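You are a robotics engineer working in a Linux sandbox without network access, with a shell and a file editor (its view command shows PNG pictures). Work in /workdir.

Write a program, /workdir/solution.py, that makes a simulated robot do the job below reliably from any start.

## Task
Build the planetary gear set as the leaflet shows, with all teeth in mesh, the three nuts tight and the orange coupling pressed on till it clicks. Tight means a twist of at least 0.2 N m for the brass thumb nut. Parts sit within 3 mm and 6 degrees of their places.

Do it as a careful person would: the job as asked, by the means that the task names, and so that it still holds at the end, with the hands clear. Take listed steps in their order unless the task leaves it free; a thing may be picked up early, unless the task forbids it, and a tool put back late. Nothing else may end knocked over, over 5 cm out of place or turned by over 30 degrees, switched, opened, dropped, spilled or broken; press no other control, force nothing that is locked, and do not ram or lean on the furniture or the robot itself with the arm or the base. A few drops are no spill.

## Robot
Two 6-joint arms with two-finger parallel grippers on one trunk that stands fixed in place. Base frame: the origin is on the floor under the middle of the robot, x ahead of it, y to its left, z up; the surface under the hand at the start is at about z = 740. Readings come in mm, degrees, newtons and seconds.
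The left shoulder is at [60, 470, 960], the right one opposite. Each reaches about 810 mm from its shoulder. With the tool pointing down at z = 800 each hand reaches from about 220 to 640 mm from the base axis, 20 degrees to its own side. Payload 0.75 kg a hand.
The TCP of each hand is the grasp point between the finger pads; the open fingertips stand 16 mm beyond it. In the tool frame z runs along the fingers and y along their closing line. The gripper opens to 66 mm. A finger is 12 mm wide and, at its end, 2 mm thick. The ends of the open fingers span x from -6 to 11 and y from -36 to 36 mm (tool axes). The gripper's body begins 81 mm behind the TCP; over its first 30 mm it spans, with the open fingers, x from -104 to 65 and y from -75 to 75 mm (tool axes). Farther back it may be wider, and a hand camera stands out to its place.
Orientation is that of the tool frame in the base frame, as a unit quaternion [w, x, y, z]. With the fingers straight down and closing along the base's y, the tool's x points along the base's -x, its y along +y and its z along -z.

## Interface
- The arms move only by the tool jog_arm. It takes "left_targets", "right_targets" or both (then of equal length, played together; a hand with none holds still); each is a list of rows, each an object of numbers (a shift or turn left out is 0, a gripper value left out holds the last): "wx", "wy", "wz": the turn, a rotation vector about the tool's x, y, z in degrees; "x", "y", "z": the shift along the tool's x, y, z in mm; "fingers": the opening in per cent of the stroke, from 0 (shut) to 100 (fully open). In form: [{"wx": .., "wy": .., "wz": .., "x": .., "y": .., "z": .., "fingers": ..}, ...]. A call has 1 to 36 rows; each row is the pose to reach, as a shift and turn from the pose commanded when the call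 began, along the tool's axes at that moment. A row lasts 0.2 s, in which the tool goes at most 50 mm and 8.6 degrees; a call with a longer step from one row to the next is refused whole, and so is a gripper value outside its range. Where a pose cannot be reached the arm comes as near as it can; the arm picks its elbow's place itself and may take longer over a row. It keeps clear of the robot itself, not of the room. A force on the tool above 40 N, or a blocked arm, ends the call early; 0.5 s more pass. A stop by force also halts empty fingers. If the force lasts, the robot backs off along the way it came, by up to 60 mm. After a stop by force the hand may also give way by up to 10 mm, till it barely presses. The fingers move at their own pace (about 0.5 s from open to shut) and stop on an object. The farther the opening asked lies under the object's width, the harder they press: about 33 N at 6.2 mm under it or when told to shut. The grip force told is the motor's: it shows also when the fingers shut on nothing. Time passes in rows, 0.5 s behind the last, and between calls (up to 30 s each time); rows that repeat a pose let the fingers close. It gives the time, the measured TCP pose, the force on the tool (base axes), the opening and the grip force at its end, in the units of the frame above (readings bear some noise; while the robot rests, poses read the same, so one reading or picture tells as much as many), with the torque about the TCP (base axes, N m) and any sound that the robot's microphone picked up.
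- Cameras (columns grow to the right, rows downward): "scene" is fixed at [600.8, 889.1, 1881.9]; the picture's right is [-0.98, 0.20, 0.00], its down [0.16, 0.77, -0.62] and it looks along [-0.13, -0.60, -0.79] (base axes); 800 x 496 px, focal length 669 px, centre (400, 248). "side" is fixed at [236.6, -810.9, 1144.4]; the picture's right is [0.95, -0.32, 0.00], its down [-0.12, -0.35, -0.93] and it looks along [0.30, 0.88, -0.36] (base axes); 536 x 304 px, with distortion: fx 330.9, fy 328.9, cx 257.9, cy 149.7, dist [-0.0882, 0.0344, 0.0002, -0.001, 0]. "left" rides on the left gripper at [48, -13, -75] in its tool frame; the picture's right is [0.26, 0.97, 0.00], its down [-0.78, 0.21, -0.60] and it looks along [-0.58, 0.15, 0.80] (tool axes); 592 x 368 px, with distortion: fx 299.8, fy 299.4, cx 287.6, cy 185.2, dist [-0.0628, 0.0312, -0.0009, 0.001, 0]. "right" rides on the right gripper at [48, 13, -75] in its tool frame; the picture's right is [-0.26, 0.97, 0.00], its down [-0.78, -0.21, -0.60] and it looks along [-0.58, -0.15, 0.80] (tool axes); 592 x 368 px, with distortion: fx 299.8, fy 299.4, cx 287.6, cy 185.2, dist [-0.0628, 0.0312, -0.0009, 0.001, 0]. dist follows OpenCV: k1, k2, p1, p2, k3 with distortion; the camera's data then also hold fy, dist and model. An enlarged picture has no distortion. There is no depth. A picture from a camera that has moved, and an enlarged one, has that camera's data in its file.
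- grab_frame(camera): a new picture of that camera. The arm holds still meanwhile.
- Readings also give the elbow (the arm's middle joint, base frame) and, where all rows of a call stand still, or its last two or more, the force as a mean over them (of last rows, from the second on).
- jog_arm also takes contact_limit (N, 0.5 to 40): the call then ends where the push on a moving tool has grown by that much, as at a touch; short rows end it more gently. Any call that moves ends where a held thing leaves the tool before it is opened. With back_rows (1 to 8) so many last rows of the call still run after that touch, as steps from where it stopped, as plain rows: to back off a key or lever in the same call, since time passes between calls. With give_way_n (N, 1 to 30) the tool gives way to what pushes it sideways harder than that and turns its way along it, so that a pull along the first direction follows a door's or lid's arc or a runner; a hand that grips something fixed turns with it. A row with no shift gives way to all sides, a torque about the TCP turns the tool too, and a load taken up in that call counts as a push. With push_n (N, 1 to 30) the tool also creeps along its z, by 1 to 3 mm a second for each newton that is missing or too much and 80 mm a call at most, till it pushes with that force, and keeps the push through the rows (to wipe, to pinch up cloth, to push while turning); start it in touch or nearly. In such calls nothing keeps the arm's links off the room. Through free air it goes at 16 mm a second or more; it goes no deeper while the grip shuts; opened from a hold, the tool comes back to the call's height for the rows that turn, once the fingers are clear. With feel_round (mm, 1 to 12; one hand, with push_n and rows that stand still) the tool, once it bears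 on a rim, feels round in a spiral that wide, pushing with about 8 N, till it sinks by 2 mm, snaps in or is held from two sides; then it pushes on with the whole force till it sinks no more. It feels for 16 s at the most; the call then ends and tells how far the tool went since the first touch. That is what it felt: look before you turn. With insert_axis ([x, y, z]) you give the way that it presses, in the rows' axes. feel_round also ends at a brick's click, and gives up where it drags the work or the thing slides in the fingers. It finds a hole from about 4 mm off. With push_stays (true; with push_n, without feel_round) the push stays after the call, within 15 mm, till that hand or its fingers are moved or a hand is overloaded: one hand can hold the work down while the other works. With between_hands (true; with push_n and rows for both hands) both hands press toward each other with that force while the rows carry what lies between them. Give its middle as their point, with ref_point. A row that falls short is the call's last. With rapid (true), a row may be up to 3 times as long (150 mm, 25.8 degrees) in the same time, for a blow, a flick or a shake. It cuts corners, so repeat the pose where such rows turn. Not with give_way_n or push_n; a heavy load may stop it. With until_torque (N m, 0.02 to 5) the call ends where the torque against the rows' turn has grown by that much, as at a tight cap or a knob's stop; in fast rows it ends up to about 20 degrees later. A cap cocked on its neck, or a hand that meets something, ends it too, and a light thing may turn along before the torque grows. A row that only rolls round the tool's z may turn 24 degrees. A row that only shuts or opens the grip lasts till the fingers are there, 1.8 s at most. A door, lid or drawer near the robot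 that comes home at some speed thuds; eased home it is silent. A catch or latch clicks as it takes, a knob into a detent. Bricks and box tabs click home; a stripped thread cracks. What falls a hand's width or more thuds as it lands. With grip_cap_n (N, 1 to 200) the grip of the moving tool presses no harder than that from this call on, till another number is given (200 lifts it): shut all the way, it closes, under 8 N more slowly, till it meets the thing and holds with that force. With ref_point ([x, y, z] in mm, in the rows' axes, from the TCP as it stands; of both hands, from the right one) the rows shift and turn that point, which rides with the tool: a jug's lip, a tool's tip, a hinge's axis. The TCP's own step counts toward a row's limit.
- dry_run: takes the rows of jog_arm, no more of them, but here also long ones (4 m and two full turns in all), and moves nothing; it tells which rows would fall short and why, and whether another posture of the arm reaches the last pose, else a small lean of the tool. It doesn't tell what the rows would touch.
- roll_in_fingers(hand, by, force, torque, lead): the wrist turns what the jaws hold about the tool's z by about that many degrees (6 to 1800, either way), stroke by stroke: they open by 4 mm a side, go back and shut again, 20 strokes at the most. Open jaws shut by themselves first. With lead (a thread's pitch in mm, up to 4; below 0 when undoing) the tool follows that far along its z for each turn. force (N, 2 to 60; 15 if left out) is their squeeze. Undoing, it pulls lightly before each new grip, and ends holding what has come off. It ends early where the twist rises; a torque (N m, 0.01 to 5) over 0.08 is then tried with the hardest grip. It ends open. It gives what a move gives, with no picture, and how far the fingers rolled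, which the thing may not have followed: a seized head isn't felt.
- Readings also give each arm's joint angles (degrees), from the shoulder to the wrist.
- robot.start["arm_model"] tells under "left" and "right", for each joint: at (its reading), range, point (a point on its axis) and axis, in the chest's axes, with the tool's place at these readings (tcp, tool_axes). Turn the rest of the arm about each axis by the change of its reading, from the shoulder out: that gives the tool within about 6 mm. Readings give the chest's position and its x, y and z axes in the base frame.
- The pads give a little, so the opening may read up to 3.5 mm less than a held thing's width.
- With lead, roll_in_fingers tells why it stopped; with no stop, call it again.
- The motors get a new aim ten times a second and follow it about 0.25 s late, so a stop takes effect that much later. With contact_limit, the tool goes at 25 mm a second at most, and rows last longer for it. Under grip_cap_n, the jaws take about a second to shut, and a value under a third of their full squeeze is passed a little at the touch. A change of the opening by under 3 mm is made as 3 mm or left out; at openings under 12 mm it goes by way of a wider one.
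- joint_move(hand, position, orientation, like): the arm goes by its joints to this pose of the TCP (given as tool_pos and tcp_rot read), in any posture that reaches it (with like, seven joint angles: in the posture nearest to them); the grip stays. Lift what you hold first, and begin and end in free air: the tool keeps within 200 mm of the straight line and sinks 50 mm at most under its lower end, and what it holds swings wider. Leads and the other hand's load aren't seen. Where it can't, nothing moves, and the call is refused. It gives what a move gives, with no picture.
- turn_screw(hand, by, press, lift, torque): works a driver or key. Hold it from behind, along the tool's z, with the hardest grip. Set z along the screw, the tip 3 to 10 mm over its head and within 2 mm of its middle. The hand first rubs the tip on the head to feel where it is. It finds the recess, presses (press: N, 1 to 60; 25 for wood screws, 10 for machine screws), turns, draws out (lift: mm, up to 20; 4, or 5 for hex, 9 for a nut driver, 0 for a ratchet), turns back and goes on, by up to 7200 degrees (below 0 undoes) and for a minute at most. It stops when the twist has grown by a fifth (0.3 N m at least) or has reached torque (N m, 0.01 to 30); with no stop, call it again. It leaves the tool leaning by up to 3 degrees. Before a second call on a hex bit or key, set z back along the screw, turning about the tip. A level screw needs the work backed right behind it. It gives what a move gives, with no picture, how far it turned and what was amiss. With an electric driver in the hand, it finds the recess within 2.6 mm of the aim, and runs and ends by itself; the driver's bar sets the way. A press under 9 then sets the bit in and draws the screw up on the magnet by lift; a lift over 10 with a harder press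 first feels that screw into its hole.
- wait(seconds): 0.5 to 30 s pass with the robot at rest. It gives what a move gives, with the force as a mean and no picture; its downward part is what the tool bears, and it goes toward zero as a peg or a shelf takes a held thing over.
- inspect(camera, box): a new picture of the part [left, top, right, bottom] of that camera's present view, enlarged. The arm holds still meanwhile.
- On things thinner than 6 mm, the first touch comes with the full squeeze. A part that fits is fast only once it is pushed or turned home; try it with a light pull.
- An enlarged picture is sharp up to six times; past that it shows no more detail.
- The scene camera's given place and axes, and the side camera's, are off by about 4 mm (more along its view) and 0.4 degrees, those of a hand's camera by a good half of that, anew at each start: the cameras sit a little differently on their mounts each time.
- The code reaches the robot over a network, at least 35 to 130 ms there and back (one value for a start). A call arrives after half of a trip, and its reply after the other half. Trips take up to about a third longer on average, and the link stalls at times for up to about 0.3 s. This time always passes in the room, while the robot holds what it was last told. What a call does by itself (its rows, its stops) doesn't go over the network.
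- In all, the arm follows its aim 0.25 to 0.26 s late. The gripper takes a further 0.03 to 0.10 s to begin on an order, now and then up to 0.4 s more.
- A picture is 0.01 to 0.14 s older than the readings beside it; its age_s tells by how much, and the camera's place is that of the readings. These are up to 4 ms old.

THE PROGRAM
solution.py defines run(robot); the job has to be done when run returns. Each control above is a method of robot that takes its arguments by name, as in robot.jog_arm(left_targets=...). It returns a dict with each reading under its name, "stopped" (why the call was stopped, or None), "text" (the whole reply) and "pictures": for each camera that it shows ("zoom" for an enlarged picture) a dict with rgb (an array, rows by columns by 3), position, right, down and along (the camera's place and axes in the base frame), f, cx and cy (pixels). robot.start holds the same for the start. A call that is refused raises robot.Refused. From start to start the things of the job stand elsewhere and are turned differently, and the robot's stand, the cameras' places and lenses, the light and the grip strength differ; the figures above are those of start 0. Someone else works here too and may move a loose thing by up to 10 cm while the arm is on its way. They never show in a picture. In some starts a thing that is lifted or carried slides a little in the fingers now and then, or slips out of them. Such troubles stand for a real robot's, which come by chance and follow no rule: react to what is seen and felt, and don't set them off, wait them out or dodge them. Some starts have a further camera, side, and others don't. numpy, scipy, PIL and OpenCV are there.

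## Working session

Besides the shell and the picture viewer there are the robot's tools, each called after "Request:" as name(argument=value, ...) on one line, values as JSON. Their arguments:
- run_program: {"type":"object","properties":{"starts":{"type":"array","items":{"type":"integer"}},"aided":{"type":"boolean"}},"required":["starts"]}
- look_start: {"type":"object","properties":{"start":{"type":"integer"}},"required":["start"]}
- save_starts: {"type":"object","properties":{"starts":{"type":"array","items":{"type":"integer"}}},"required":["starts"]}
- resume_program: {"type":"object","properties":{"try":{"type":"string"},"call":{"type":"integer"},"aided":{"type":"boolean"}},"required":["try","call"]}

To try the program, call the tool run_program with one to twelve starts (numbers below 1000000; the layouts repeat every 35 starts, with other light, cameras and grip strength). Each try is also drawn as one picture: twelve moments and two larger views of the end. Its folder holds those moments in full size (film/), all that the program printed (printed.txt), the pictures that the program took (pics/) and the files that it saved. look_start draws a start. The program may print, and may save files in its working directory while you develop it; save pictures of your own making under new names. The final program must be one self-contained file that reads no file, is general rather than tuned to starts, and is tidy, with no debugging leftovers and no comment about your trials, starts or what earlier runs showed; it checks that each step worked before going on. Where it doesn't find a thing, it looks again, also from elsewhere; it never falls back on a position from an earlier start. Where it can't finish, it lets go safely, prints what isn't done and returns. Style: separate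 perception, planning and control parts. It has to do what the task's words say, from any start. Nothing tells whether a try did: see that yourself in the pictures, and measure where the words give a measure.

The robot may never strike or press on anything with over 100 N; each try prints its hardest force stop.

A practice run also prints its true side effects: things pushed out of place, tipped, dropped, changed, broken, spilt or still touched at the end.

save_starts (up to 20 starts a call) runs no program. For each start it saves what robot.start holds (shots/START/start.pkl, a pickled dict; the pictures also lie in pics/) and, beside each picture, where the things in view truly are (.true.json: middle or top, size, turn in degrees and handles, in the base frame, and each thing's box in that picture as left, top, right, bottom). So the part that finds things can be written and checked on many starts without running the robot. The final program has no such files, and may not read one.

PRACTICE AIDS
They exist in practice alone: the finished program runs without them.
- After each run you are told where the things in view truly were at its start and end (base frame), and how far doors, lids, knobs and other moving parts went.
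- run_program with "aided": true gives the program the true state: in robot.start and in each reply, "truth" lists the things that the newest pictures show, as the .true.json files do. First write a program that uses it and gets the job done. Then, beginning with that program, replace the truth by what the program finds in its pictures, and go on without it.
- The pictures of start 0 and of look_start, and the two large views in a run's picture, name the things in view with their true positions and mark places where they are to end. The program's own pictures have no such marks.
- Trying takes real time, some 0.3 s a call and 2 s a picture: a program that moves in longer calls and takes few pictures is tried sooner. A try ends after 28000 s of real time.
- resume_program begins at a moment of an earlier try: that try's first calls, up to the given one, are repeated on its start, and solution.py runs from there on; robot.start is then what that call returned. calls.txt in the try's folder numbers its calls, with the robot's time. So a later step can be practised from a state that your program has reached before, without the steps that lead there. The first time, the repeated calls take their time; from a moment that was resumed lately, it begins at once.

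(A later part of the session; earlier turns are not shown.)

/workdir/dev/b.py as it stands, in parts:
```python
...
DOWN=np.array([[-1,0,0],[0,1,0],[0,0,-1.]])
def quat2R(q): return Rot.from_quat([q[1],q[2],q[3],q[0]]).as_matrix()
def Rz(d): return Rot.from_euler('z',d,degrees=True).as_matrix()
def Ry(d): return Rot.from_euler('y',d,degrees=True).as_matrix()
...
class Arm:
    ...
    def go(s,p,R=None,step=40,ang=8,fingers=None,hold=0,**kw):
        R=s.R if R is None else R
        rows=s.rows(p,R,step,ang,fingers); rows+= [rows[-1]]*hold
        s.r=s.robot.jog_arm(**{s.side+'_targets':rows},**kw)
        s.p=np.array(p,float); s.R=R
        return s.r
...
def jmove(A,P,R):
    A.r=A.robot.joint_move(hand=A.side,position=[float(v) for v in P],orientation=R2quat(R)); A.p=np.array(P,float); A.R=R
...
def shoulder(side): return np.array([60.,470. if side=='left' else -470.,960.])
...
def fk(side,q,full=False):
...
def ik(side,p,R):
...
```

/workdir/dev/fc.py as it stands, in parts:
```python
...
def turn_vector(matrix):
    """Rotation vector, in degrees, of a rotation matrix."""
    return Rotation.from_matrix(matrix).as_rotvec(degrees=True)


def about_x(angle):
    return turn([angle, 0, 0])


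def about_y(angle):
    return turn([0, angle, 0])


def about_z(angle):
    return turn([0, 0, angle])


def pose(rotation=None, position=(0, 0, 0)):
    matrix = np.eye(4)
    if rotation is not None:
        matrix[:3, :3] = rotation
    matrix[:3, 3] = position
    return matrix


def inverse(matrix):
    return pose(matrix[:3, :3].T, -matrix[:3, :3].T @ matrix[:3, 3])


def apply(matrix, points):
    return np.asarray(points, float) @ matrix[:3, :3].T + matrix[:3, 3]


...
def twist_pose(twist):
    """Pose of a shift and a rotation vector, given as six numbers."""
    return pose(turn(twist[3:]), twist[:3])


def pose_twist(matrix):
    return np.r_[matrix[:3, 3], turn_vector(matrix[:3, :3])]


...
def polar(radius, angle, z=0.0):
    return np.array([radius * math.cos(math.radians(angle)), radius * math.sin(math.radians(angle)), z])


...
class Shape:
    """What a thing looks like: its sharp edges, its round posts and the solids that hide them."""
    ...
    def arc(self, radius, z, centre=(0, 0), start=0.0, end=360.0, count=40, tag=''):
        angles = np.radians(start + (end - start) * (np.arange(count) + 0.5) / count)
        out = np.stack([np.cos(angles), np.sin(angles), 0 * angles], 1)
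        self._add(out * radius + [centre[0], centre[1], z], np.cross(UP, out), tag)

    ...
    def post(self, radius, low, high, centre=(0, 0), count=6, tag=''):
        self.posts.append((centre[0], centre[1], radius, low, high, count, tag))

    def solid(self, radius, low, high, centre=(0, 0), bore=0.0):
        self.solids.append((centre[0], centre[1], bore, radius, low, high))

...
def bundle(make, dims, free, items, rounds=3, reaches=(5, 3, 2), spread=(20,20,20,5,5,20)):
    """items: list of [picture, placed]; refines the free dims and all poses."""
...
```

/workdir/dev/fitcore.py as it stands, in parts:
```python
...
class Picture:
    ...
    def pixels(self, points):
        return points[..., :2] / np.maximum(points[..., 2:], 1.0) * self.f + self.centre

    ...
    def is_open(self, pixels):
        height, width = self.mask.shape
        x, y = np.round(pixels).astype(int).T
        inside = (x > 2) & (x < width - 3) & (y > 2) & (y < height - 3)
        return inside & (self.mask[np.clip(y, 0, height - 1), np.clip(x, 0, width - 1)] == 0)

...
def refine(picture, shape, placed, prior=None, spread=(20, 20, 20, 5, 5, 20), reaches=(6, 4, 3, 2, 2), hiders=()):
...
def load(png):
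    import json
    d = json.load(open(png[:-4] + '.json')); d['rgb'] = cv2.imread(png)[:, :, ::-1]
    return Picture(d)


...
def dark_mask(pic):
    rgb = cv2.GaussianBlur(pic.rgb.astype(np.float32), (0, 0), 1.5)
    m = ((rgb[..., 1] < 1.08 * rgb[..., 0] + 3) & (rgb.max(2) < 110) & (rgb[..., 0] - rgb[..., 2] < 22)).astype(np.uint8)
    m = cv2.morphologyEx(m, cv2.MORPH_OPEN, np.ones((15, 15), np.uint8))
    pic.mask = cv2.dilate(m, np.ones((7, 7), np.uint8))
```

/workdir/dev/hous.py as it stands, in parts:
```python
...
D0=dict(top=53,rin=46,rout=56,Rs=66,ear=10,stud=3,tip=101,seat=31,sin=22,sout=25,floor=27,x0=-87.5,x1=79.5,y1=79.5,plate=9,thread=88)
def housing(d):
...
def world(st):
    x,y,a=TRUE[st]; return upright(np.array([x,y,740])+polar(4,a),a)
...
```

View /workdir/v/a.png

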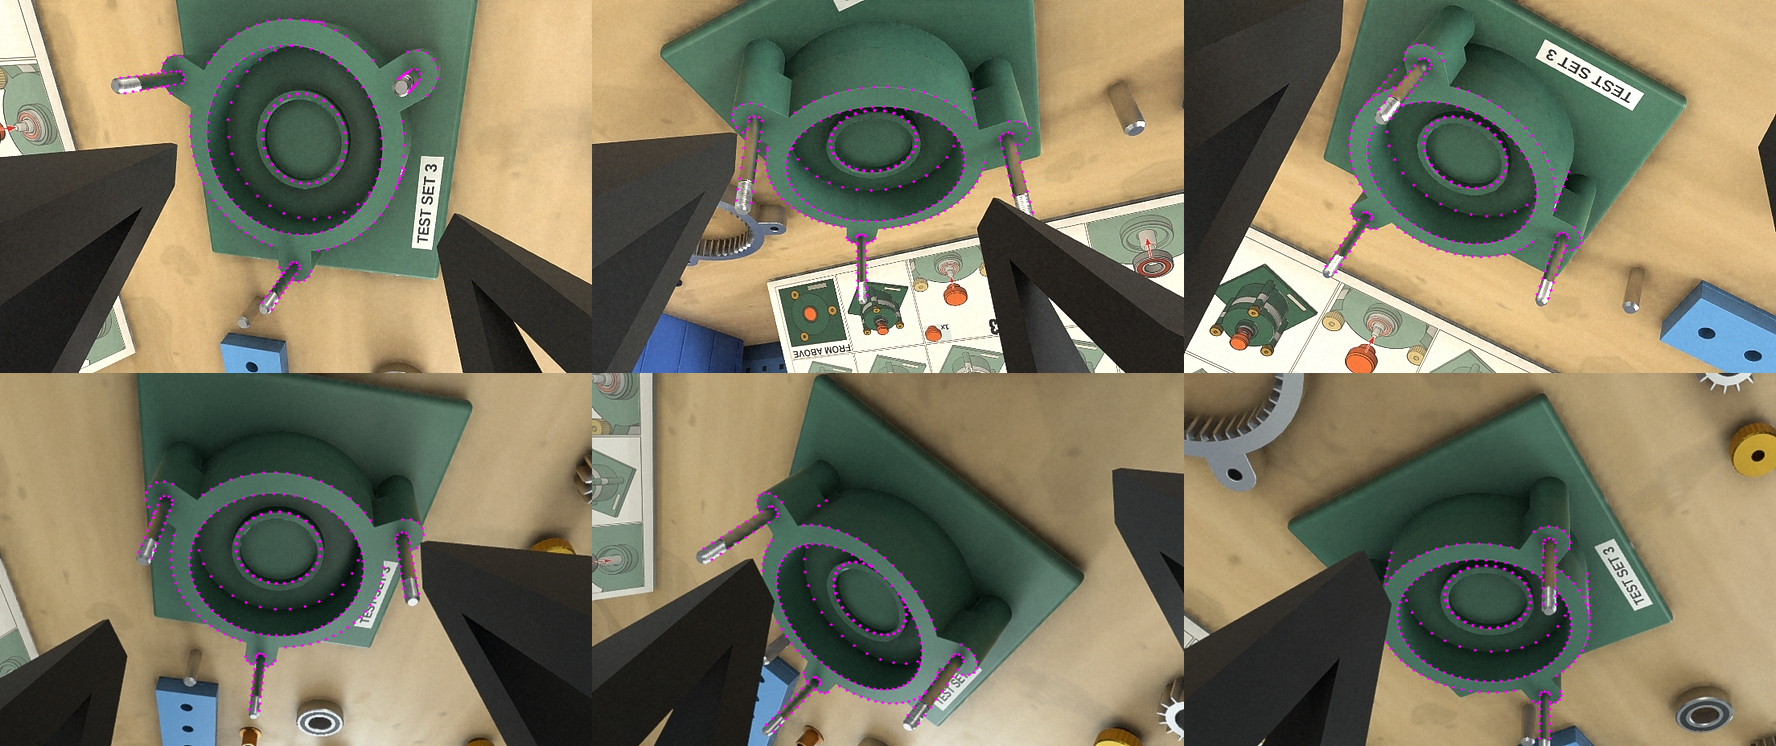

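```bash
cd /workdir/dev; cat >> fitcore.py <<'E'


def vote(items, centres, rr, zz, out=None, hide=None, n=36, top=16, px=12):
    """Mean edge strength of circles (r, z) about the given centres over all views."""
    A = np.radians((np.arange(n) + 0.5) * 360 / n); acc = np.zeros((len(zz), len(rr))); cnt = acc.copy() + 1e-6
    Z, Rr, Aa = np.meshgrid(zz, rr, A, indexing='ij')
    for it in items:
        pic, placed = it[0], it[1]
        gx, gy = cv2.Sobel(pic.tone, -1, 1, 0, scale=0.125), cv2.Sobel(pic.tone, -1, 0, 1, scale=0.125)
        for c in centres:
            P = np.stack([Rr * np.cos(Aa) + c[0], Rr * np.sin(Aa) + c[1], Z], -1).reshape(-1, 3)
            T = np.stack([-np.sin(Aa), np.cos(Aa), 0 * Z], -1).reshape(-1, 3)
            u = pic.pixels(apply(placed, P)); t = pic.pixels(apply(placed, P + 0.1 * T)) - u
            nr = t[:, ::-1] * [1, -1] / np.linalg.norm(t, axis=1)[:, None]
            ok = pic.is_open(u)
            def G(o):
                m = (u + o * nr).astype(np.float32).reshape(len(zz), -1, 2)
                a = cv2.remap(gx, m, None, cv2.INTER_LINEAR).reshape(-1, 3); b = cv2.remap(gy, m, None, cv2.INTER_LINEAR).reshape(-1, 3)
                return np.linalg.norm(a * nr[:, :1] + b * nr[:, 1:], axis=1)
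            g = G(0); s = (g - 0.5 * (G(1.5) + G(-1.5))) / (g + 0.02)
            acc += (np.maximum(s, -0.1) * ok).reshape(Z.shape).sum(2); cnt += ok.reshape(Z.shape).sum(2)
    m = acc / cnt
    from scipy.ndimage import maximum_filter
    pk = np.argwhere((m == maximum_filter(m, 7)))
    pk = sorted(pk, key=lambda p: -m[tuple(p)])[:top]
    print(' '.join(f'(r{rr[j]:.2f} z{zz[i]:.2f} {m[i, j]:.2f})' for i, j in pk))
    k = px * (rr[1] - rr[0])
    im = cv2.applyColorMap(np.clip(m[::-1] / m.max() * 255, 0, 255).astype(np.uint8), cv2.COLORMAP_INFERNO)
    im = cv2.resize(im, None, fx=k, fy=px * (zz[1] - zz[0]))
    for r in range(int(math.ceil(rr[0] / 5)) * 5, int(rr[-1]), 5): cv2.putText(im, f'|{r}', (int((r - rr[0]) * px) - 2, 10), 0, 0.35, (255, 255, 255))
    for z in range(int(math.ceil(zz[0] / 5)) * 5, int(zz[-1]), 5): cv2.putText(im, f'_{z}', (0, int((zz[-1] - z) * px)), 0, 0.35, (255, 255, 255))
    if out: cv2.imwrite(out, im)
    return im


def row(ims, out):
    h = max(i.shape[0] for i in ims)
    cv2.imwrite(out, np.hstack([np.pad(i, ((0, h - i.shape[0]), (0, 6), (0, 0))) for i in ims]))
E
cat ../src/a_geometry.py fitcore.py > fc.py
cat > t.py <<'E'
from hous import *
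fits=pickle.load(open('hous_fit.pkl','rb')); E=[]
for st in (0,16,26): E+=pickle.load(open(f'../runs/010_start{st}/log.pkl','rb'))
def rim(d):
    s=housing(d); k=s.points[:,2]>50; s.points=s.points[k]; s.tangents=s.tangents[k]; s.tags=['']*k.sum(); return s
D=dict(D0,rin=45.85,rout=55.95); sh=rim(D); items=[]
for e,f in zip(E,fits):
    pic=Picture(e['pic']); dark_mask(pic); items.append([pic,refine(pic,sh,f[0],reaches=(3,2,2))[0]])
a=vote(items[::3],[(0,0)],np.arange(15,60,.2),np.arange(8,56,.2),n=24)
b=vote(items[::3],[polar(66,a) for a in (60,180,300)],np.arange(0.5,12,.1),np.arange(50,104,.2),n=12)
row([a,b],'../v/a.png')
E
time python3 t.py
```

```text
(r46.00 z53.00 0.49) (r25.60 z35.00 0.42) (r21.40 z33.80 0.40) (r56.00 z53.00 0.32) (r20.40 z31.20 0.21) (r46.00 z29.20 0.21) (r27.20 z33.00 0.18) (r26.20 z30.20 0.17) (r24.60 z27.00 0.16) (r23.80 z37.60 0.15) (r56.00 z11.20 0.15) (r22.40 z35.80 0.13) (r24.40 z31.20 0.13) (r49.20 z26.20 0.09) (r28.00 z37.80 0.09) (r58.40 z51.00 0.09)
(r3.00 z53.40 0.32) (r1.90 z100.20 0.31) (r10.00 z53.00 0.22) (r2.90 z99.20 0.21) (r3.20 z87.80 0.20) (r0.50 z85.40 0.19) (r1.70 z86.40 0.15) (r0.50 z51.00 0.14) (r0.50 z101.40 0.14) (r3.10 z83.20 0.14) (r0.80 z97.80 0.13) (r3.30 z94.40 0.13) (r3.30 z92.40 0.13) (r3.20 z65.40 0.12) (r3.10 z76.20 0.12) (r3.30 z90.40 0.12)
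real	0m48.547s
user	1m12.512s
sys	0m1.472s
```

View /workdir/v/a.png

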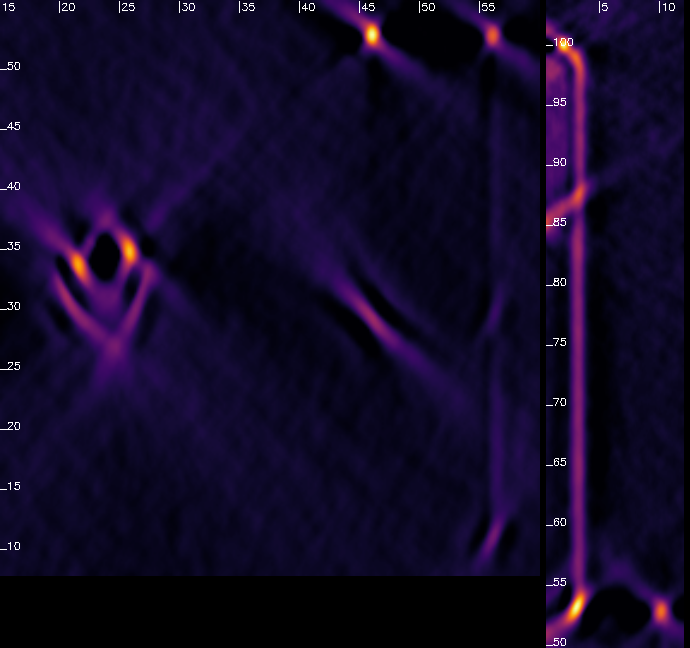

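```bash
cd /workdir/dev; export OMP_NUM_THREADS=1 OPENBLAS_NUM_THREADS=1; cat > t.py <<'E'
from hous import *
fits=pickle.load(open('hous_fit.pkl','rb')); E=[]
for st in (0,16,26): E+=pickle.load(open(f'../runs/010_start{st}/log.pkl','rb'))
def housing2(d):
    s=Shape()
    s.arc(d['rin'],d['top'],count=72); s.arc(d['rin'],d['floor'],count=24)
    s.arc(d['sin'],d['seat']-d['ch'],count=30); s.arc(d['sout'],d['seat'],count=36); s.arc(d['rout'],d['plate'],count=24)
    for a in (60,180,300):
        s.arc(d['rout'],d['top'],start=a+12,end=a+108,count=18)
        c=polar(66,a)
        s.arc(d['ear'],d['top'],c,a-90,a+90,8)
        s.post(d['stud'],d['top']+3,98,c,8)
        s.arc(d['stud'],d['top'],c,count=8); s.arc(d['tipr'],d['tip'],c,count=8)
        s.solid(d['stud'],d['top'],99,c); s.solid(d['ear'],10,d['top'],c); s.solid(d['ear'],35,d['top'],polar(57,a))
    s.solid(d['rout'],d['plate'],d['top'],bore=d['rin']); s.solid(d['sout'],d['floor'],d['seat']-1,bore=d['sin'])
    s.post(d['rout'],14,d['top']-2)
    return s
D=dict(top=53.5,rin=46,rout=56,floor=29.5,sin=21.4,seat=35.5,ch=1.2,sout=25.6,plate=11.5,ear=10,stud=3,tipr=1.9,tip=100.7)
items=[]
for e,f in zip(E,fits):
    pic=Picture(e['pic']); dark_mask(pic); items.append([pic,f[0]@pose(None,(0,0,-.5))])
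D=bundle(housing2,D,list(D)[1:],items[::2],rounds=5,reaches=(4,3,2))
sh=housing2(D); out=[]
for it,e,f in zip(items,E,fits):
    X,sc,info,n=refine(it[0],sh,it[1],reaches=(4,3,2,2)); out.append(dict(st=f[1],side=e['side'],X=X,info=info,told=it[0].told,read=e['read'],p=e['p'],R=e['R'],sc=sc,f=it[0].f))
pickle.dump(out,open('hous_fit2.pkl','wb'))
E
python3 t.py
cat > cal.py <<'E'
from fc import *
import b, pickle
from hous import world
from scipy.optimize import least_squares
M=pickle.load(open('hous_fit2.pkl','rb'))
for m in M:
    s=m['side']; T=pose(b.quat2R(m['read'][s+'_tcp_rot']),m['read'][s+'_tool_pos']); m['mount']=inverse(T)@m['told']
MOUNT={}
for s in ('left','right'):
    A=np.array([m['mount'] for m in M if m['side']==s]); MOUNT[s]=pose(Rotation.from_matrix(A[:,:3,:3]).mean().as_matrix(),A[:,:3,3].mean(0))
    if __name__=='__main__': print(np.array2string(MOUNT[s],precision=4),A[:,:3,3].std(0))
def grav(q):
    # gravity lever features for shoulder, elbow, forearm roll, wrist pitch
    r=np.radians; up=math.sin(r(q[1]+b.BEND)); fo=math.sin(r(q[1]+q[2]))
    return up,fo
for m in M:
    s=m['side']; T=m['told']@inverse(MOUNT[s]); m['q']=b.ik(s,T[:3,3],T[:3,:3]); m['qc']=b.ik(s,m['p'],m['R'])
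    _,_,J=b.fk(s,m['q'],True); m['J']=J; m['T']=T
    m['tau']=(J[:3].T@m['read'][s+'_wrist_force'])/1000+J[3:].T@m['read'][s+'_torque']
def gtorque(s,q):
    p,R,J=b.fk(s,q,True); sh=b.shoulder(s); w=p-R[:,2]*b.HAND; el=sh+b.Rz(q[0])@b.Ry(q[1])@[59.55,0,300]
    masses=[(0.8,sh+(el-sh)*0.7,1),(0.75,el+(w-el)*0.5,2),(0.9,w+R[:,2]*70,5)]
    P=[sh,sh,el,el,w,w]; t=np.zeros(6)
    for ms,c,last in masses:
        for j in range(last+1): t[j]+=J[3:,j]@np.cross((c-P[j])/1000,[0,0,-9.81*ms])
    return t
for m in M: m['g']=gtorque(m['side'],m['q'])
def run(st,side,opts):
    ms=[m for m in M if m['st']==st and m['side']==side]
    def res(x,raw=False):
        H=world(st)@twist_pose(x[:6]*[1,1,1,opts.get('base',0),opts.get('base',0),1]); mt=MOUNT[side]@twist_pose(x[6:12]); out=[];rw=[]
        for m in ms:
            q=m['q']+x[12:18]+x[18:24]*m['g']*opts.get('sag',0)+x[24:30]*np.sign(m['qc']-m['q']+[0,1.2,.3,0,0,0])*opts.get('bl',0)+x[30:36]*np.tanh(m['g']/0.05)*opts.get('blg',0)+x[36:42]*np.radians(m['q']-[0,30,80,0,70,0])*opts.get('gain',0)
            p,R=b.fk(side,q); X=inverse(pose(R,p)@mt)@H
            e=pose_twist(inverse(m['X'])@X); C=np.linalg.inv(m['info'])*4+np.diag([.2,.2,.2,.05,.05,.05])**2
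            out.append(np.linalg.solve(np.linalg.cholesky(C),e)); rw.append(pose_twist(pose(m['T'][:3,:3])@m['mount']@m['X']@inverse(X)@inverse(m['mount'])@pose(m['T'][:3,:3].T)))
        if raw: return np.array(rw)
        return np.r_[np.concatenate(out),x/np.r_[.5,.5,.3,2,2,.4,[3]*3,[.5]*3,[5]*6,[2]*6,[2]*18]]
    r=least_squares(res,np.zeros(42),loss='soft_l1'); x=r.x; rw=res(x,True)
    print(st,side,opts,'cost %.0f'%r.cost,'rms',rw.std(0)); 
    if opts.get('v'): print('  H',x[:6],'mount',x[6:12],'\n  off',x[12:18],'sag',x[18:24],'\n  bl',x[24:30],'blg',x[30:36],'gain',x[36:])
    return ms,rw
if __name__=='__main__':
  for st,side in ((0,'left'),(16,'right')):
    for o in ({'v':1},{'sag':1,'v':1},{'sag':1,'bl':1},{'sag':1,'blg':1},{'sag':1,'gain':1},{'sag':1,'base':1},{'sag':1,'bl':1,'blg':1,'gain':1,'base':1,'v':1}): run(st,side,o)
E
time python3 cal.py
```

```text
{'top': 53.5, 'rin': 45.83, 'rout': 55.92, 'floor': 29.87, 'sin': 21.38, 'seat': 35.39, 'ch': 1.04, 'sout': 25.73, 'plate': 11.66, 'ear': 9.9, 'stud': 2.88, 'tipr': 1.97, 'tip': 100.53} sd [0.01 0.01 0.04 0.02 0.03 0.03 0.01 0.06 0.02 0.01 0.02 0.03] score 0.846825006998048
[[  0.2567  -0.7758  -0.5764  47.7766]
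 [  0.9665   0.206    0.1531 -12.9952]
 [  0.      -0.5964   0.8027 -74.3282]
 [  0.       0.       0.       1.    ]] [0.43 0.36 0.21]
[[ -0.2553  -0.7758  -0.5771  47.4372]
 [  0.9669  -0.2052  -0.1519  12.6579]
 [ -0.0006  -0.5967   0.8025 -75.2521]
 [  0.       0.       0.       1.    ]] [0.21 0.31 0.2 ]
0 left {'v': 1} cost 41 rms [0.28 0.37 0.5  0.09 0.1  0.06]
  H [-0.91 -2.91 -0.08  0.   -0.    0.14] mount [-2.1  -1.34  0.95 -0.4  -0.01  0.02] 
  off [-0.99 -0.03  0.27  3.09  0.23 -2.1 ] sag [0. 0. 0. 0. 0. 0.] 
  bl [0. 0. 0. 0. 0. 0.] blg [0. 0. 0. 0. 0. 0.] gain [0. 0. 0. 0. 0. 0.]
0 left {'sag': 1, 'v': 1} cost 39 rms [0.32 0.32 0.49 0.08 0.09 0.06]
  H [-0.98 -3.21 -0.01 -0.    0.    0.1 ] mount [-2.03 -1.    0.57 -0.39 -0.02  0.01] 
  off [-1.01 -0.02  0.53  3.1   0.24 -2.09] sag [ 0.    0.   -0.06 -0.41 -0.28  0.  ] 
  bl [0. 0. 0. 0. 0. 0.] blg [0. 0. 0. 0. 0. 0.] gain [0. 0. 0. 0. 0. 0.]
0 left {'sag': 1, 'bl': 1} cost 37 rms [0.31 0.3  0.48 0.08 0.09 0.06]
0 left {'sag': 1, 'blg': 1} cost 39 rms [0.33 0.32 0.48 0.09 0.1  0.07]
0 left {'sag': 1, 'gain': 1} cost 35 rms [0.38 0.34 0.49 0.1  0.11 0.09]
0 left {'sag': 1, 'base': 1} cost 21 rms [0.18 0.25 0.18 0.06 0.04 0.06]
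0 left {'sag': 1, 'bl': 1, 'blg': 1, 'gain': 1, 'base': 1, 'v': 1} cost 13 rms [0.2  0.28 0.27 0.08 0.06 0.08]
  H [-0.29 -0.41  0.01 -0.15 -0.37  0.3 ] mount [-1.58 -1.    0.52 -0.37 -0.13 -0.08] 
  off [-1.06  0.22 -0.31  3.01  0.18 -2.08] sag [-0.    0.    0.07  0.44  0.   -0.  ] 
  bl [-0.    0.01  0.01 -0.01  0.01 -0.02] blg [ 0.    0.04 -0.05 -0.02 -0.04 -0.  ] gain [-0.33 -0.06  0.17  0.27  0.14 -0.03]
16 right {'v': 1} cost 21 rms [0.2  0.2  0.25 0.05 0.04 0.05]
  H [-1.    2.41  0.04  0.    0.   -0.29] mount [ 0.84 -0.11  3.48 -0.1   0.02  0.01] 
  off [-0.52 -0.18  0.25  1.62 -1.05  1.6 ] sag [0. 0. 0. 0. 0. 0.] 
  bl [0. 0. 0. 0. 0. 0.] blg [0. 0. 0. 0. 0. 0.] gain [0. 0. 0. 0. 0. 0.]
16 right {'sag': 1, 'v': 1} cost 21 rms [0.23 0.19 0.26 0.05 0.05 0.05]
  H [-0.94  2.02  0.07 -0.    0.   -0.27] mount [ 0.86 -0.12  3.5  -0.09  0.01  0.01] 
  off [-0.51 -0.3   0.28  1.62 -1.07  1.6 ] sag [ 0.    0.01  0.02  0.02 -0.01  0.  ] 
  bl [0. 0. 0. 0. 0. 0.] blg [0. 0. 0. 0. 0. 0.] gain [0. 0. 0. 0. 0. 0.]
16 right {'sag': 1, 'bl': 1} cost 20 rms [0.22 0.19 0.26 0.05 0.05 0.05]
16 right {'sag': 1, 'blg': 1} cost 20 rms [0.23 0.19 0.26 0.05 0.05 0.05]
16 right {'sag': 1, 'gain': 1} cost 16 rms [0.28 0.23 0.36 0.05 0.06 0.05]
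16 right {'sag': 1, 'base': 1} cost 14 rms [0.18 0.22 0.22 0.07 0.04 0.05]
16 right {'sag': 1, 'bl': 1, 'blg': 1, 'gain': 1, 'base': 1, 'v': 1} cost 9 rms [0.17 0.22 0.28 0.05 0.04 0.05]
  H [-0.27  0.27 -0.04 -0.28 -0.05 -0.26] mount [ 0.75  0.7   2.53 -0.08  0.04  0.03] 
  off [-0.54  0.62  0.32  1.65 -0.97  1.62] sag [-0.   -0.11  0.02  0.65 -0.21 -0.  ] 
  bl [ 0.    0.01 -0.    0.01 -0.    0.02] blg [-0.    0.1   0.05 -0.   -0.03 -0.  ] gain [ 0.08  0.61 -0.15  0.18 -0.1  -0.03]
real	1m25.171s
user	1m24.622s
sys	0m0.069s
```

```bash
cd /workdir/dev; export OMP_NUM_THREADS=1 OPENBLAS_NUM_THREADS=1; cat > t.py <<'E'
from fc import *
import b,pickle
np.set_printoptions(precision=2)
for side in ('left','right'):
    A=[]
    for i in range(35):
        s=pickle.load(open(f'../shots/{i}/start.pkl','rb')); p=s['pictures'][side]; m=s['arm_model'][side]
        T=pose(Rotation.from_matrix(np.array(m['tool_axes']).T).as_matrix(),np.array(m['tcp'])+[0,0,960])
        A.append(inverse(T)@Picture(p).told)
    A=np.array(A); print(np.array2string(A.mean(0)[:3],precision=4),A[:,:3,3].std(0), np.array2string(turn_vector(A.mean(0)[:3,:3]),precision=3))
for st in (0,3):
  log=pickle.load(open(f'../runs/008_start{st}/log.pkl','rb'))
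  for side in ('left','right'):
    L=[l for l in log if l[0]==side]; sg=np.array([-1,1,1,1,1,-1]) if side=='left' else np.array([1,1,1,1,1,1])
    qc=np.array([l[1] for l in L]); qj=np.array([np.delete(l[2][side+'_joint angles'],2) for l in L])*sg
    qi=np.array([b.ik(side,l[2][side+'_tool_pos'],b.quat2R(l[2][side+'_tcp_rot'])) for l in L])
    print(st,side,'ik-joint',(qi-qj).mean(0),(qi-qj).std(0))
    for nm,k in (('up',slice(3,11)),('down',slice(25,31))): print('  ',nm,(qj-qc)[k].mean(0),(qj-qc)[k].std(0))
    if st==0 and side=='left': print((qj-qc)[:41].T)
E
python3 t.py
```

```text
[[  0.2559  -0.7759  -0.5767  47.7854]
 [  0.9667   0.2054   0.1527 -12.6873]
 [ -0.      -0.5965   0.8026 -74.1777]] [0.4  0.41 0.14] [-31.146 -23.974  72.444]
[[ -0.2561  -0.7759  -0.5766  47.6327]
 [  0.9667  -0.2055  -0.1529  12.6649]
 [  0.0001  -0.5965   0.8026 -75.3517]] [0.25 0.23 0.08] [-25.665 -33.362 100.802]
0 left ik-joint [ 0.   -0.01  0.03  0.19 -0.06 -0.03] [0.03 0.05 0.06 2.84 0.07 0.06]
   up [-0.12  0.34  0.27 -3.75 -0.4  -0.08] [0.07 0.07 0.11 1.33 0.16 0.13]
   down [0.18 2.21 0.47 4.37 0.38 0.23] [0.07 0.07 0.13 1.05 0.16 0.18]
[[ 0.03 -0.12 -0.17 -0.22 -0.07 -0.12 -0.17 -0.12  0.03 -0.12 -0.17 -0.02  0.13  0.18  0.13  0.18  0.13  0.18  0.23  0.08  0.23  0.18  0.13  0.28  0.33  0.18  0.03  0.18  0.23  0.18  0.23  0.08
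  -0.07 -0.12 -0.27 -0.12 -0.07 -0.22 -0.17 -0.22  0.03]
 [ 0.5   0.35  0.4   0.35  0.3   0.35  0.2   0.35  0.4   0.45  0.3   0.45  0.6   0.75  0.9   1.05  1.2   1.35  1.5   1.65  1.8   1.95  2.    2.15  2.2   2.25  2.2   2.25  2.1   2.15  2.3   1.95
   1.8   1.65  1.5   1.35  1.2   1.05  0.9   0.75  0.6 ]
 [ 0.1   0.15  0.1   0.15  0.3   0.15  0.5   0.35  0.2   0.25  0.3   0.45  0.5   0.45  0.4   0.45  0.4   0.45  0.5   0.45  0.4   0.45  0.5   0.55  0.7   0.65  0.6   0.35  0.4   0.55  0.3   0.15
  -0.    0.15  0.1   0.15  0.4   0.25  0.1   0.15  0.2 ]
 [ 0.   -0.5  -1.2  -1.8  -2.2  -2.8  -3.5  -4.2  -4.5  -5.2  -5.8  -5.3  -4.7  -4.2  -3.8  -3.1  -2.3  -1.7  -1.1  -0.8   0.    0.5   1.    2.    2.4   2.9   3.4   4.1   4.6   5.2   6.    5.4
   4.9   4.6   3.6   3.3   2.6   1.9   1.4   0.5   0.1 ]
 [ 0.2  -0.1  -0.2  -0.2  -0.5  -0.5  -0.7  -0.2  -0.4  -0.3  -0.4   0.    0.3   0.4   0.5   0.    0.3   0.2   0.4   0.3  -0.1   0.2   0.4   0.4   0.3   0.3   0.3   0.6   0.2   0.3   0.6   0.
  -0.2  -0.4   0.   -0.3  -0.3  -0.4  -0.3  -0.3  -0.2 ]
 [ 0.2  -0.1  -0.   -0.1  -0.1   0.2  -0.1  -0.1  -0.1  -0.   -0.3  -0.    0.3   0.1   0.2  -0.    0.3   0.2   0.3   0.4   0.2   0.4  -0.1   0.2   0.4   0.5   0.1  -0.    0.3   0.1   0.4  -0.
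   0.1  -0.   -0.3   0.2   0.1  -0.2   0.2  -0.1  -0.  ]]
0 right ik-joint [-0.   -0.02  0.02 -0.   -0.04  0.05] [0.05 0.04 0.05 0.06 0.06 0.08]
   up [-0.14  0.41 -0.01 -0.11 -0.27 -0.14] [0.07 0.2  0.07 0.12 0.1  0.14]
   down [0.08 1.32 0.62 0.08 0.31 0.02] [0.11 0.05 0.07 0.11 0.1  0.23]
3 left ik-joint [ 0.   -0.01  0.02  0.13 -0.05 -0.04] [0.04 0.04 0.06 2.9  0.08 0.06]
   up [-0.15  0.47 -0.04 -3.74 -0.21 -0.09] [0.03 0.05 0.14 1.37 0.08 0.15]
   down [0.13 2.03 0.72 4.37 0.08 0.22] [0.05 0.07 0.05 1.   0.13 0.11]
3 right ik-joint [ 0.   -0.01  0.01 -0.01 -0.05  0.04] [0.05 0.05 0.05 0.06 0.07 0.08]
   up [-0.14  0.28  0.01 -0.2  -0.21 -0.1 ] [0.11 0.18 0.12 0.16 0.14 0.19]
   down [0.15 1.26 0.64 0.02 0.16 0.03] [0.05 0.09 0.06 0.13 0.11 0.19]
```

```bash
cd /workdir; export OMP_NUM_THREADS=1; (cd dev; python3 - <<'E'
from cal import *
for st in (0,16,26):
  for s in ('left','right'):
    A=np.array([pose_twist(inverse(MOUNT[s])@m['mount']) for m in M if m['side']==s and m['st']==st]); print(st,s,A.mean(0),A.std(0))
E
)
cat dev/b.py > solution.py; cat >> solution.py <<'E'
def run(robot):
    log=[]
    side='left'; P=np.array([400,80,830.]) if False else np.array([430,110,900.])
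    A=Arm(robot,side); sh=shoulder(side); az=math.degrees(math.atan2(P[1]-sh[1],P[0]-sh[0])); R=Rz(az)@DOWN
    jmove(A,P,R)
    def rec(tag): log.append((tag,A.p.copy(),A.R.copy(),{k:v for k,v in A.r.items() if k not in('pictures','text')}))
    for k in range(12): A.go(P,hold=0); rec('still1')
    for k in range(8): A.go(P,hold=8); rec('still9')
    for k in range(8): A.r=robot.wait(seconds=1); rec('wait')
    for k in range(10): A.go(P+[0,0,20]); A.go(P); rec('fast')
    for k in range(10): A.go(P+[0,0,20]); A.go(P,step=2); rec('slow')
    for k in range(10): A.go(P+[0,0,20]); A.go(P,step=10,hold=5); rec('hold')
    for k in range(10): A.go(P+[0,0,20]); jmove(A,P,R); rec('jm')
    for k in range(12): A.go(P+[0,0,-0.01*k]); rec('tiny')
    pickle.dump(log,open('log.pkl','wb'))
E
```

```text
0 left [ 0.08  0.06  0.11 -0.04  0.03 -0.01] [0.3  0.32 0.24 0.06 0.05 0.05]
0 right [ 0.05  0.02 -0.02 -0.01 -0.   -0.05] [0.21 0.24 0.16 0.05 0.05 0.03]
16 left [-0.07 -0.09  0.07  0.02  0.03 -0.02] [0.46 0.43 0.33 0.06 0.05 0.05]
16 right [ 0.04  0.1  -0.06 -0.    0.03 -0.01] [0.35 0.22 0.15 0.07 0.05 0.05]
26 left [-0.01  0.03 -0.17  0.02 -0.05  0.02] [0.4  0.23 0.23 0.05 0.08 0.06]
26 right [-0.09 -0.12  0.08  0.01 -0.03  0.06] [0.33 0.2  0.18 0.07 0.06 0.05]
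```

Request:
run_program(starts=[1])

```text
start 1: the program ran to its end; ended at 152 s after 121 calls; force stops 0; side effects: none; picture: runs/011_start1/film.png
truly, at the start (base frame, mm): gear housing middle [481.0, 157.0, 790.0], turned -93.0 degrees; large bearing middle [362.0, 578.0, 746.0], turned -2.0 degrees; planet carrier middle [451.0, 393.0, 762.0], turned 17.0 degrees; planet pin middle [664.0, 554.0, 756.0], turned 63.0 degrees; bronze bush middle [634.0, 187.0, 749.0], turned 168.0 degrees; planet gear middle [376.0, 503.0, 748.0], turned 103.0 degrees; planet pin middle [592.0, 316.0, 756.0], turned -123.0 degrees; bronze bush middle [368.0, 384.0, 749.0], turned -138.0 degrees; planet gear middle [284.0, 470.0, 748.0], turned -98.0 degrees; planet pin middle [590.0, 162.0, 756.0], turned -52.0 degrees; bronze bush middle [363.0, 181.0, 749.0], turned 62.0 degrees; planet gear middle [353.0, 254.0, 748.0], turned 53.0 degrees; ring gear middle [546.0, -64.0, 749.0], turned 13.0 degrees; sun gear shaft middle [279.0, 390.0, 775.0], turned -138.0 degrees; carrier top middle [427.0, -276.0, 745.0], turned 95.0 degrees; housing cover middle [347.0, -86.0, 756.0], turned 148.0 degrees
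truly, at the end (base frame, mm): gear housing middle [481.0, 157.0, 790.0], turned -93.0 degrees; large bearing middle [362.0, 578.0, 746.0], turned -2.0 degrees; planet carrier middle [451.0, 393.0, 762.0], turned 17.0 degrees; planet pin middle [664.0, 554.0, 756.0], turned 63.0 degrees; bronze bush middle [634.0, 187.0, 749.0], turned 168.0 degrees; planet gear middle [376.0, 503.0, 748.0], turned 103.0 degrees; planet pin middle [592.0, 316.0, 756.0], turned -123.0 degrees; bronze bush middle [368.0, 384.0, 749.0], turned -138.0 degrees; planet gear middle [284.0, 470.0, 748.0], turned -98.0 degrees; planet pin middle [590.0, 162.0, 756.0], turned -52.0 degrees; bronze bush middle [363.0, 181.0, 749.0], turned 62.0 degrees; planet gear middle [353.0, 254.0, 748.0], turned 53.0 degrees; ring gear middle [546.0, -64.0, 749.0], turned 13.0 degrees; sun gear shaft middle [279.0, 390.0, 775.0], turned -138.0 degrees; carrier top middle [427.0, -276.0, 745.0], turned 95.0 degrees; housing cover middle [347.0, -86.0, 756.0], turned 148.0 degrees
```

```bash
cd /workdir/dev; cat > t.py <<'E'
from fc import *
import b,pickle
log=pickle.load(open('../runs/011_start1/log.pkl','rb'))
for tag in dict.fromkeys(l[0] for l in log):
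    L=[l for l in log if l[0]==tag]
    e=np.array([np.array(l[3]['left_tool_pos'])-l[1] for l in L]); q=np.array([b.ik('left',l[3]['left_tool_pos'],b.quat2R(l[3]['left_tcp_rot']))-b.ik('left',l[1],l[2]) for l in L])
    er=e@about_z(-44)
    print(tag,'rad/tan/z',er.mean(0),er.std(0),'q',q.mean(0),q.std(0),'dt',np.diff([l[3]['t'] for l in L]).mean().round(1))
    if tag in('still1','still9','wait','tiny'): print(er.T)
E
python3 t.py
```

```text
still1 rad/tan/z [-4.46 -0.1  -6.65] [0.31 0.1  0.11] q [-0.02  0.29  0.79  0.01  0.11  0.07] [0.01 0.05 0.07 0.02 0.06 0.01] dt 0.8
[[-4.96 -4.74 -4.81 -4.74 -4.67 -4.53 -4.39 -4.31 -4.24 -4.17 -4.1  -3.89]
 [-0.34 -0.27 -0.06 -0.13 -0.06 -0.06 -0.06  0.   -0.07  0.   -0.07 -0.14]
 [-6.5  -6.5  -6.6  -6.6  -6.6  -6.6  -6.6  -6.7  -6.7  -6.7  -6.8  -6.9 ]]
still9 rad/tan/z [-3.39 -0.14 -7.39] [0.2  0.02 0.24] q [-0.03  0.52  0.55  0.04  0.07  0.05] [0.   0.06 0.05 0.   0.01 0.  ] dt 2.4
[[-3.75 -3.61 -3.47 -3.4  -3.33 -3.19 -3.19 -3.19]
 [-0.15 -0.15 -0.15 -0.08 -0.15 -0.16 -0.16 -0.16]
 [-7.   -7.1  -7.3  -7.4  -7.4  -7.5  -7.6  -7.8 ]]
wait rad/tan/z [-3.33 -0.09 -8.14] [0.11 0.02 0.18] q [-0.02  0.58  0.58  0.03 -0.02  0.06] [0.01 0.03 0.06 0.01 0.05 0.01] dt 1.6
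[[-3.19 -3.11 -3.4  -3.4  -3.4  -3.4  -3.4  -3.4 ]
 [-0.16 -0.09 -0.08 -0.08 -0.08 -0.08 -0.08 -0.08]
 [-7.9  -7.9  -8.   -8.1  -8.2  -8.3  -8.3  -8.4 ]]
fast rad/tan/z [-1.42  0.1  -5.16] [0.58 0.21 1.25] q [ 0.01  0.59 -0.03  0.01  0.26  0.15] [0.03 0.04 0.24 0.04 0.19 0.08] dt 1.7
slow rad/tan/z [-1.64  0.14 -5.49] [0.22 0.17 0.29] q [0.01 0.53 0.15 0.01 0.11 0.21] [0.03 0.04 0.1  0.06 0.08 0.04] dt 3.5
hold rad/tan/z [-1.93 -0.23 -5.97] [0.67 0.1  1.15] q [ 0.02  0.58  0.16 -0.12  0.16  0.31] [0.02 0.03 0.22 0.03 0.13 0.05] dt 2.9
jm rad/tan/z [-1.49 -0.07 -4.97] [0.33 0.1  0.56] q [ 0.03  0.58 -0.05 -0.11  0.32  0.25] [0.02 0.04 0.09 0.03 0.06 0.02] dt 1.7
tiny rad/tan/z [-1.89 -0.29 -6.26] [0.18 0.17 0.5 ] q [ 0.01  0.61  0.15 -0.12  0.15  0.3 ] [0.01 0.03 0.09 0.02 0.07 0.05] dt 0.8
[[-1.62 -1.7  -1.7  -1.77 -1.77 -1.92 -1.85 -1.99 -1.99 -2.06 -2.06 -2.27]
 [ 0.1   0.03 -0.25 -0.32 -0.32 -0.32 -0.39 -0.39 -0.39 -0.46 -0.46 -0.24]
 [-5.5  -5.69 -5.68 -5.87 -5.96 -6.15 -6.44 -6.53 -6.62 -6.81 -6.9  -6.99]]
```

```bash
cd /workdir/dev; export OMP_NUM_THREADS=1 OPENBLAS_NUM_THREADS=1; cat > t.py <<'E'
from cal import *
def fk2(side,q,L):
    p=b.shoulder(side); R=about_z(q[0])@about_x(L[3])@about_y(q[1]); p=p+R@[59.55,0,300+L[0]]
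    R=R@about_y(q[2]-90); p=p+R@[300+L[1],0,0]; R=R@about_x(q[3])@about_y(q[4])@about_x(q[5]); return pose(R@b.TOOL0,p+R@[199.73+L[2],0,0])
def fit(st,o,v=False):
    ms=[m for m in M if m['st']==st]
    one=np.r_[[4]*6,[3]*3,[.4]*3,[o.get('bt',1e-4)]*3,[o.get('br',1e-4)]*2,1e-4,[o.get('sag',1e-4)]*6,[o.get('len',1e-4)]*2,1e-4,1e-4,[o.get('gain',1e-4)]*6]
    sd=np.r_[.4,.4,.3,1e-4,1e-4,.3,one,one]; n=len(one)
    W=[np.linalg.inv(np.linalg.cholesky(np.linalg.inv(m['info'])*4+np.diag([.2,.2,.2,.05,.05,.05])**2)) for m in ms]
    def r1(m,w,x):
        a=x[6:6+n] if m['side']=='left' else x[6+n:]; S=pose(None,b.shoulder(m['side']))
        q=m['q']+a[:6]+a[18:24]*m['g']+a[28:34]*np.radians(m['q']-[0,30,80,0,70,0])
        C=S@twist_pose(a[12:18])@inverse(S)@fk2(m['side'],q,a[24:28])@MOUNT[m['side']]@twist_pose(a[6:12])
        return w@pose_twist(inverse(m['X'])@inverse(C)@world(st)@twist_pose(x[:6]))
    x=np.zeros(len(sd)); act=np.nonzero(sd>1e-3)[0]
    for it in range(3):
        r=np.concatenate([r1(m,w,x) for m,w in zip(ms,W)])
        if it<2: J=np.stack([(np.concatenate([r1(m,w,x+1e-3*np.eye(len(x))[k]) for m,w in zip(ms,W)])-r)/1e-3 for k in act],1)
        A=J.T@J+np.diag(1/sd[act]**2); x[act]-=np.linalg.solve(A,J.T@r+x[act]/sd[act]**2)
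    r=np.concatenate([r1(m,w,x) for m,w in zip(ms,W)])
    ev=r@r+((x/sd)**2).sum()+np.linalg.slogdet(A*np.outer(sd[act],sd[act]))[1]
    if v:
        print(x[:6])
        for a in (x[6:6+n],x[6+n:]): print('  off',a[:6],'mt',a[6:12],'base',a[12:17],'sag',a[19:23],'len',a[24:26])
    return round(r@r),round(ev)
for o in ({},{'br':.3},{'bt':2},{'br':.3,'bt':2},{'sag':.1},{'len':1},{'gain':.3},{'br':.3,'bt':2,'sag':.1},{'br':.3,'bt':2,'len':1},{'br':.3,'bt':2,'gain':.2}): print(o,[fit(st,o) for st in (0,16,26)])
for st in (0,16,26): fit(st,{'br':.3,'bt':2,'sag':.1},True)
# friction and sag
for j in range(6):
    X=[];Y=[]
    for a,m in zip(M[:-1],M[1:]):
        if a['side']!=m['side'] or abs(m['qc'][j]-a['qc'][j])<5: continue
        s=np.sign(m['qc'][j]-a['qc'][j]); X.append([m['g'][j],s,s*abs(m['g'][j]),1]); Y.append(m['q'][j]-m['qc'][j])
    X=np.array(X);c=np.linalg.lstsq(X,Y,rcond=1e-4)[0]; print(j,np.array2string(c,precision=3),'res',np.std(Y-X@c).round(2),'g',X[:,0].min().round(2),X[:,0].max().round(2))
E
time python3 t.py
```

```text
{} [(151, 466), (144, 379), (238, 822)]
{'br': 0.3} [(86, 397), (87, 332), (215, 774)]
{'bt': 2} [(119, 356), (108, 334), (98, 353)]
{'br': 0.3, 'bt': 2} [(57, 305), (53, 293), (60, 326)]
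{'sag': 0.1} [(158, 457), (115, 355), (244, 693)]
{'len': 1} [(165, 438), (114, 341), (171, 503)]
{'gain': 0.3} [(144, 434), (99, 357), (202, 548)]
{'br': 0.3, 'bt': 2, 'sag': 0.1} [(55, 318), (49, 303), (57, 338)]
{'br': 0.3, 'bt': 2, 'len': 1} [(57, 312), (51, 298), (53, 321)]
{'br': 0.3, 'bt': 2, 'gain': 0.2} [(50, 328), (46, 315), (53, 345)]
[ 0.04 -0.34 -0.    0.    0.   -0.13]
  off [-1.23  0.27  0.45  3.02  0.14 -2.09] mt [-1.63 -1.33  1.1  -0.36 -0.11 -0.08] base [ 3.85  0.18  0.82  0.05 -0.45] sag [-0.   -0.03  0.02 -0.07] len [0. 0.]
  off [-1.09  0.26 -0.04  2.19  2.57  0.43] mt [-2.24 -1.51 -1.06 -0.16 -0.04  0.02] base [ 4.56  0.53 -0.81  0.26 -0.1 ] sag [-0.   -0.01 -0.03  0.01] len [0. 0.]
[-0.1   0.07 -0.    0.    0.   -0.14]
  off [ 0.3   0.04  0.52 -0.55 -0.41 -2.7 ] mt [ 1.61 -0.11 -0.89 -0.    0.26  0.13] base [ 0.16  0.02  0.53 -0.13 -0.46] sag [ 0.01  0.02 -0.03  0.03] len [0. 0.]
  off [-0.35  0.27  0.07  1.65 -1.06  1.62] mt [ 0.73  0.26  3.29 -0.05  0.05  0.04] base [-1.56 -2.63 -0.48  0.14 -0.33] sag [-0.01  0.02  0.01 -0.01] len [0. 0.]
[-0.08  0.53  0.02  0.    0.   -0.06]
  off [-0.59 -0.49  0.41  1.33 -2.66 -2.68] mt [-0.9   0.74 -0.81  0.02 -0.04 -0.04] base [-5.31  1.39 -0.22 -0.17  0.16] sag [ 0.01 -0.01  0.03 -0.09] len [0. 0.]
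  off [-0.9  -0.15  0.03  3.04 -2.79  3.67] mt [-0.58 -0.49 -3.37 -0.16 -0.    0.05] base [-8.09 -3.11 -0.8   0.24  0.04] sag [-0.    0.03  0.   -0.03] len [0. 0.]
0 [ 0.    -0.096  0.    -0.028] res 0.11 g 0.0 0.0
1 [ 0.139 -0.315 -0.062  0.064] res 0.12 g 1.98 9.65
2 [ 0.553  1.101 -0.385 -1.631] res 0.25 g 3.07 3.95
3 [ 0.815 -0.105  0.04   0.019] res 0.18 g -0.11 0.14
4 [-0.203 -0.164 -0.226  0.094] res 0.22 g -0.03 0.33
5 [ 0.    -0.186  0.    -0.049] res 0.21 g -0.0 0.0
real	0m30.537s
user	0m30.356s
sys	0m0.056s
```

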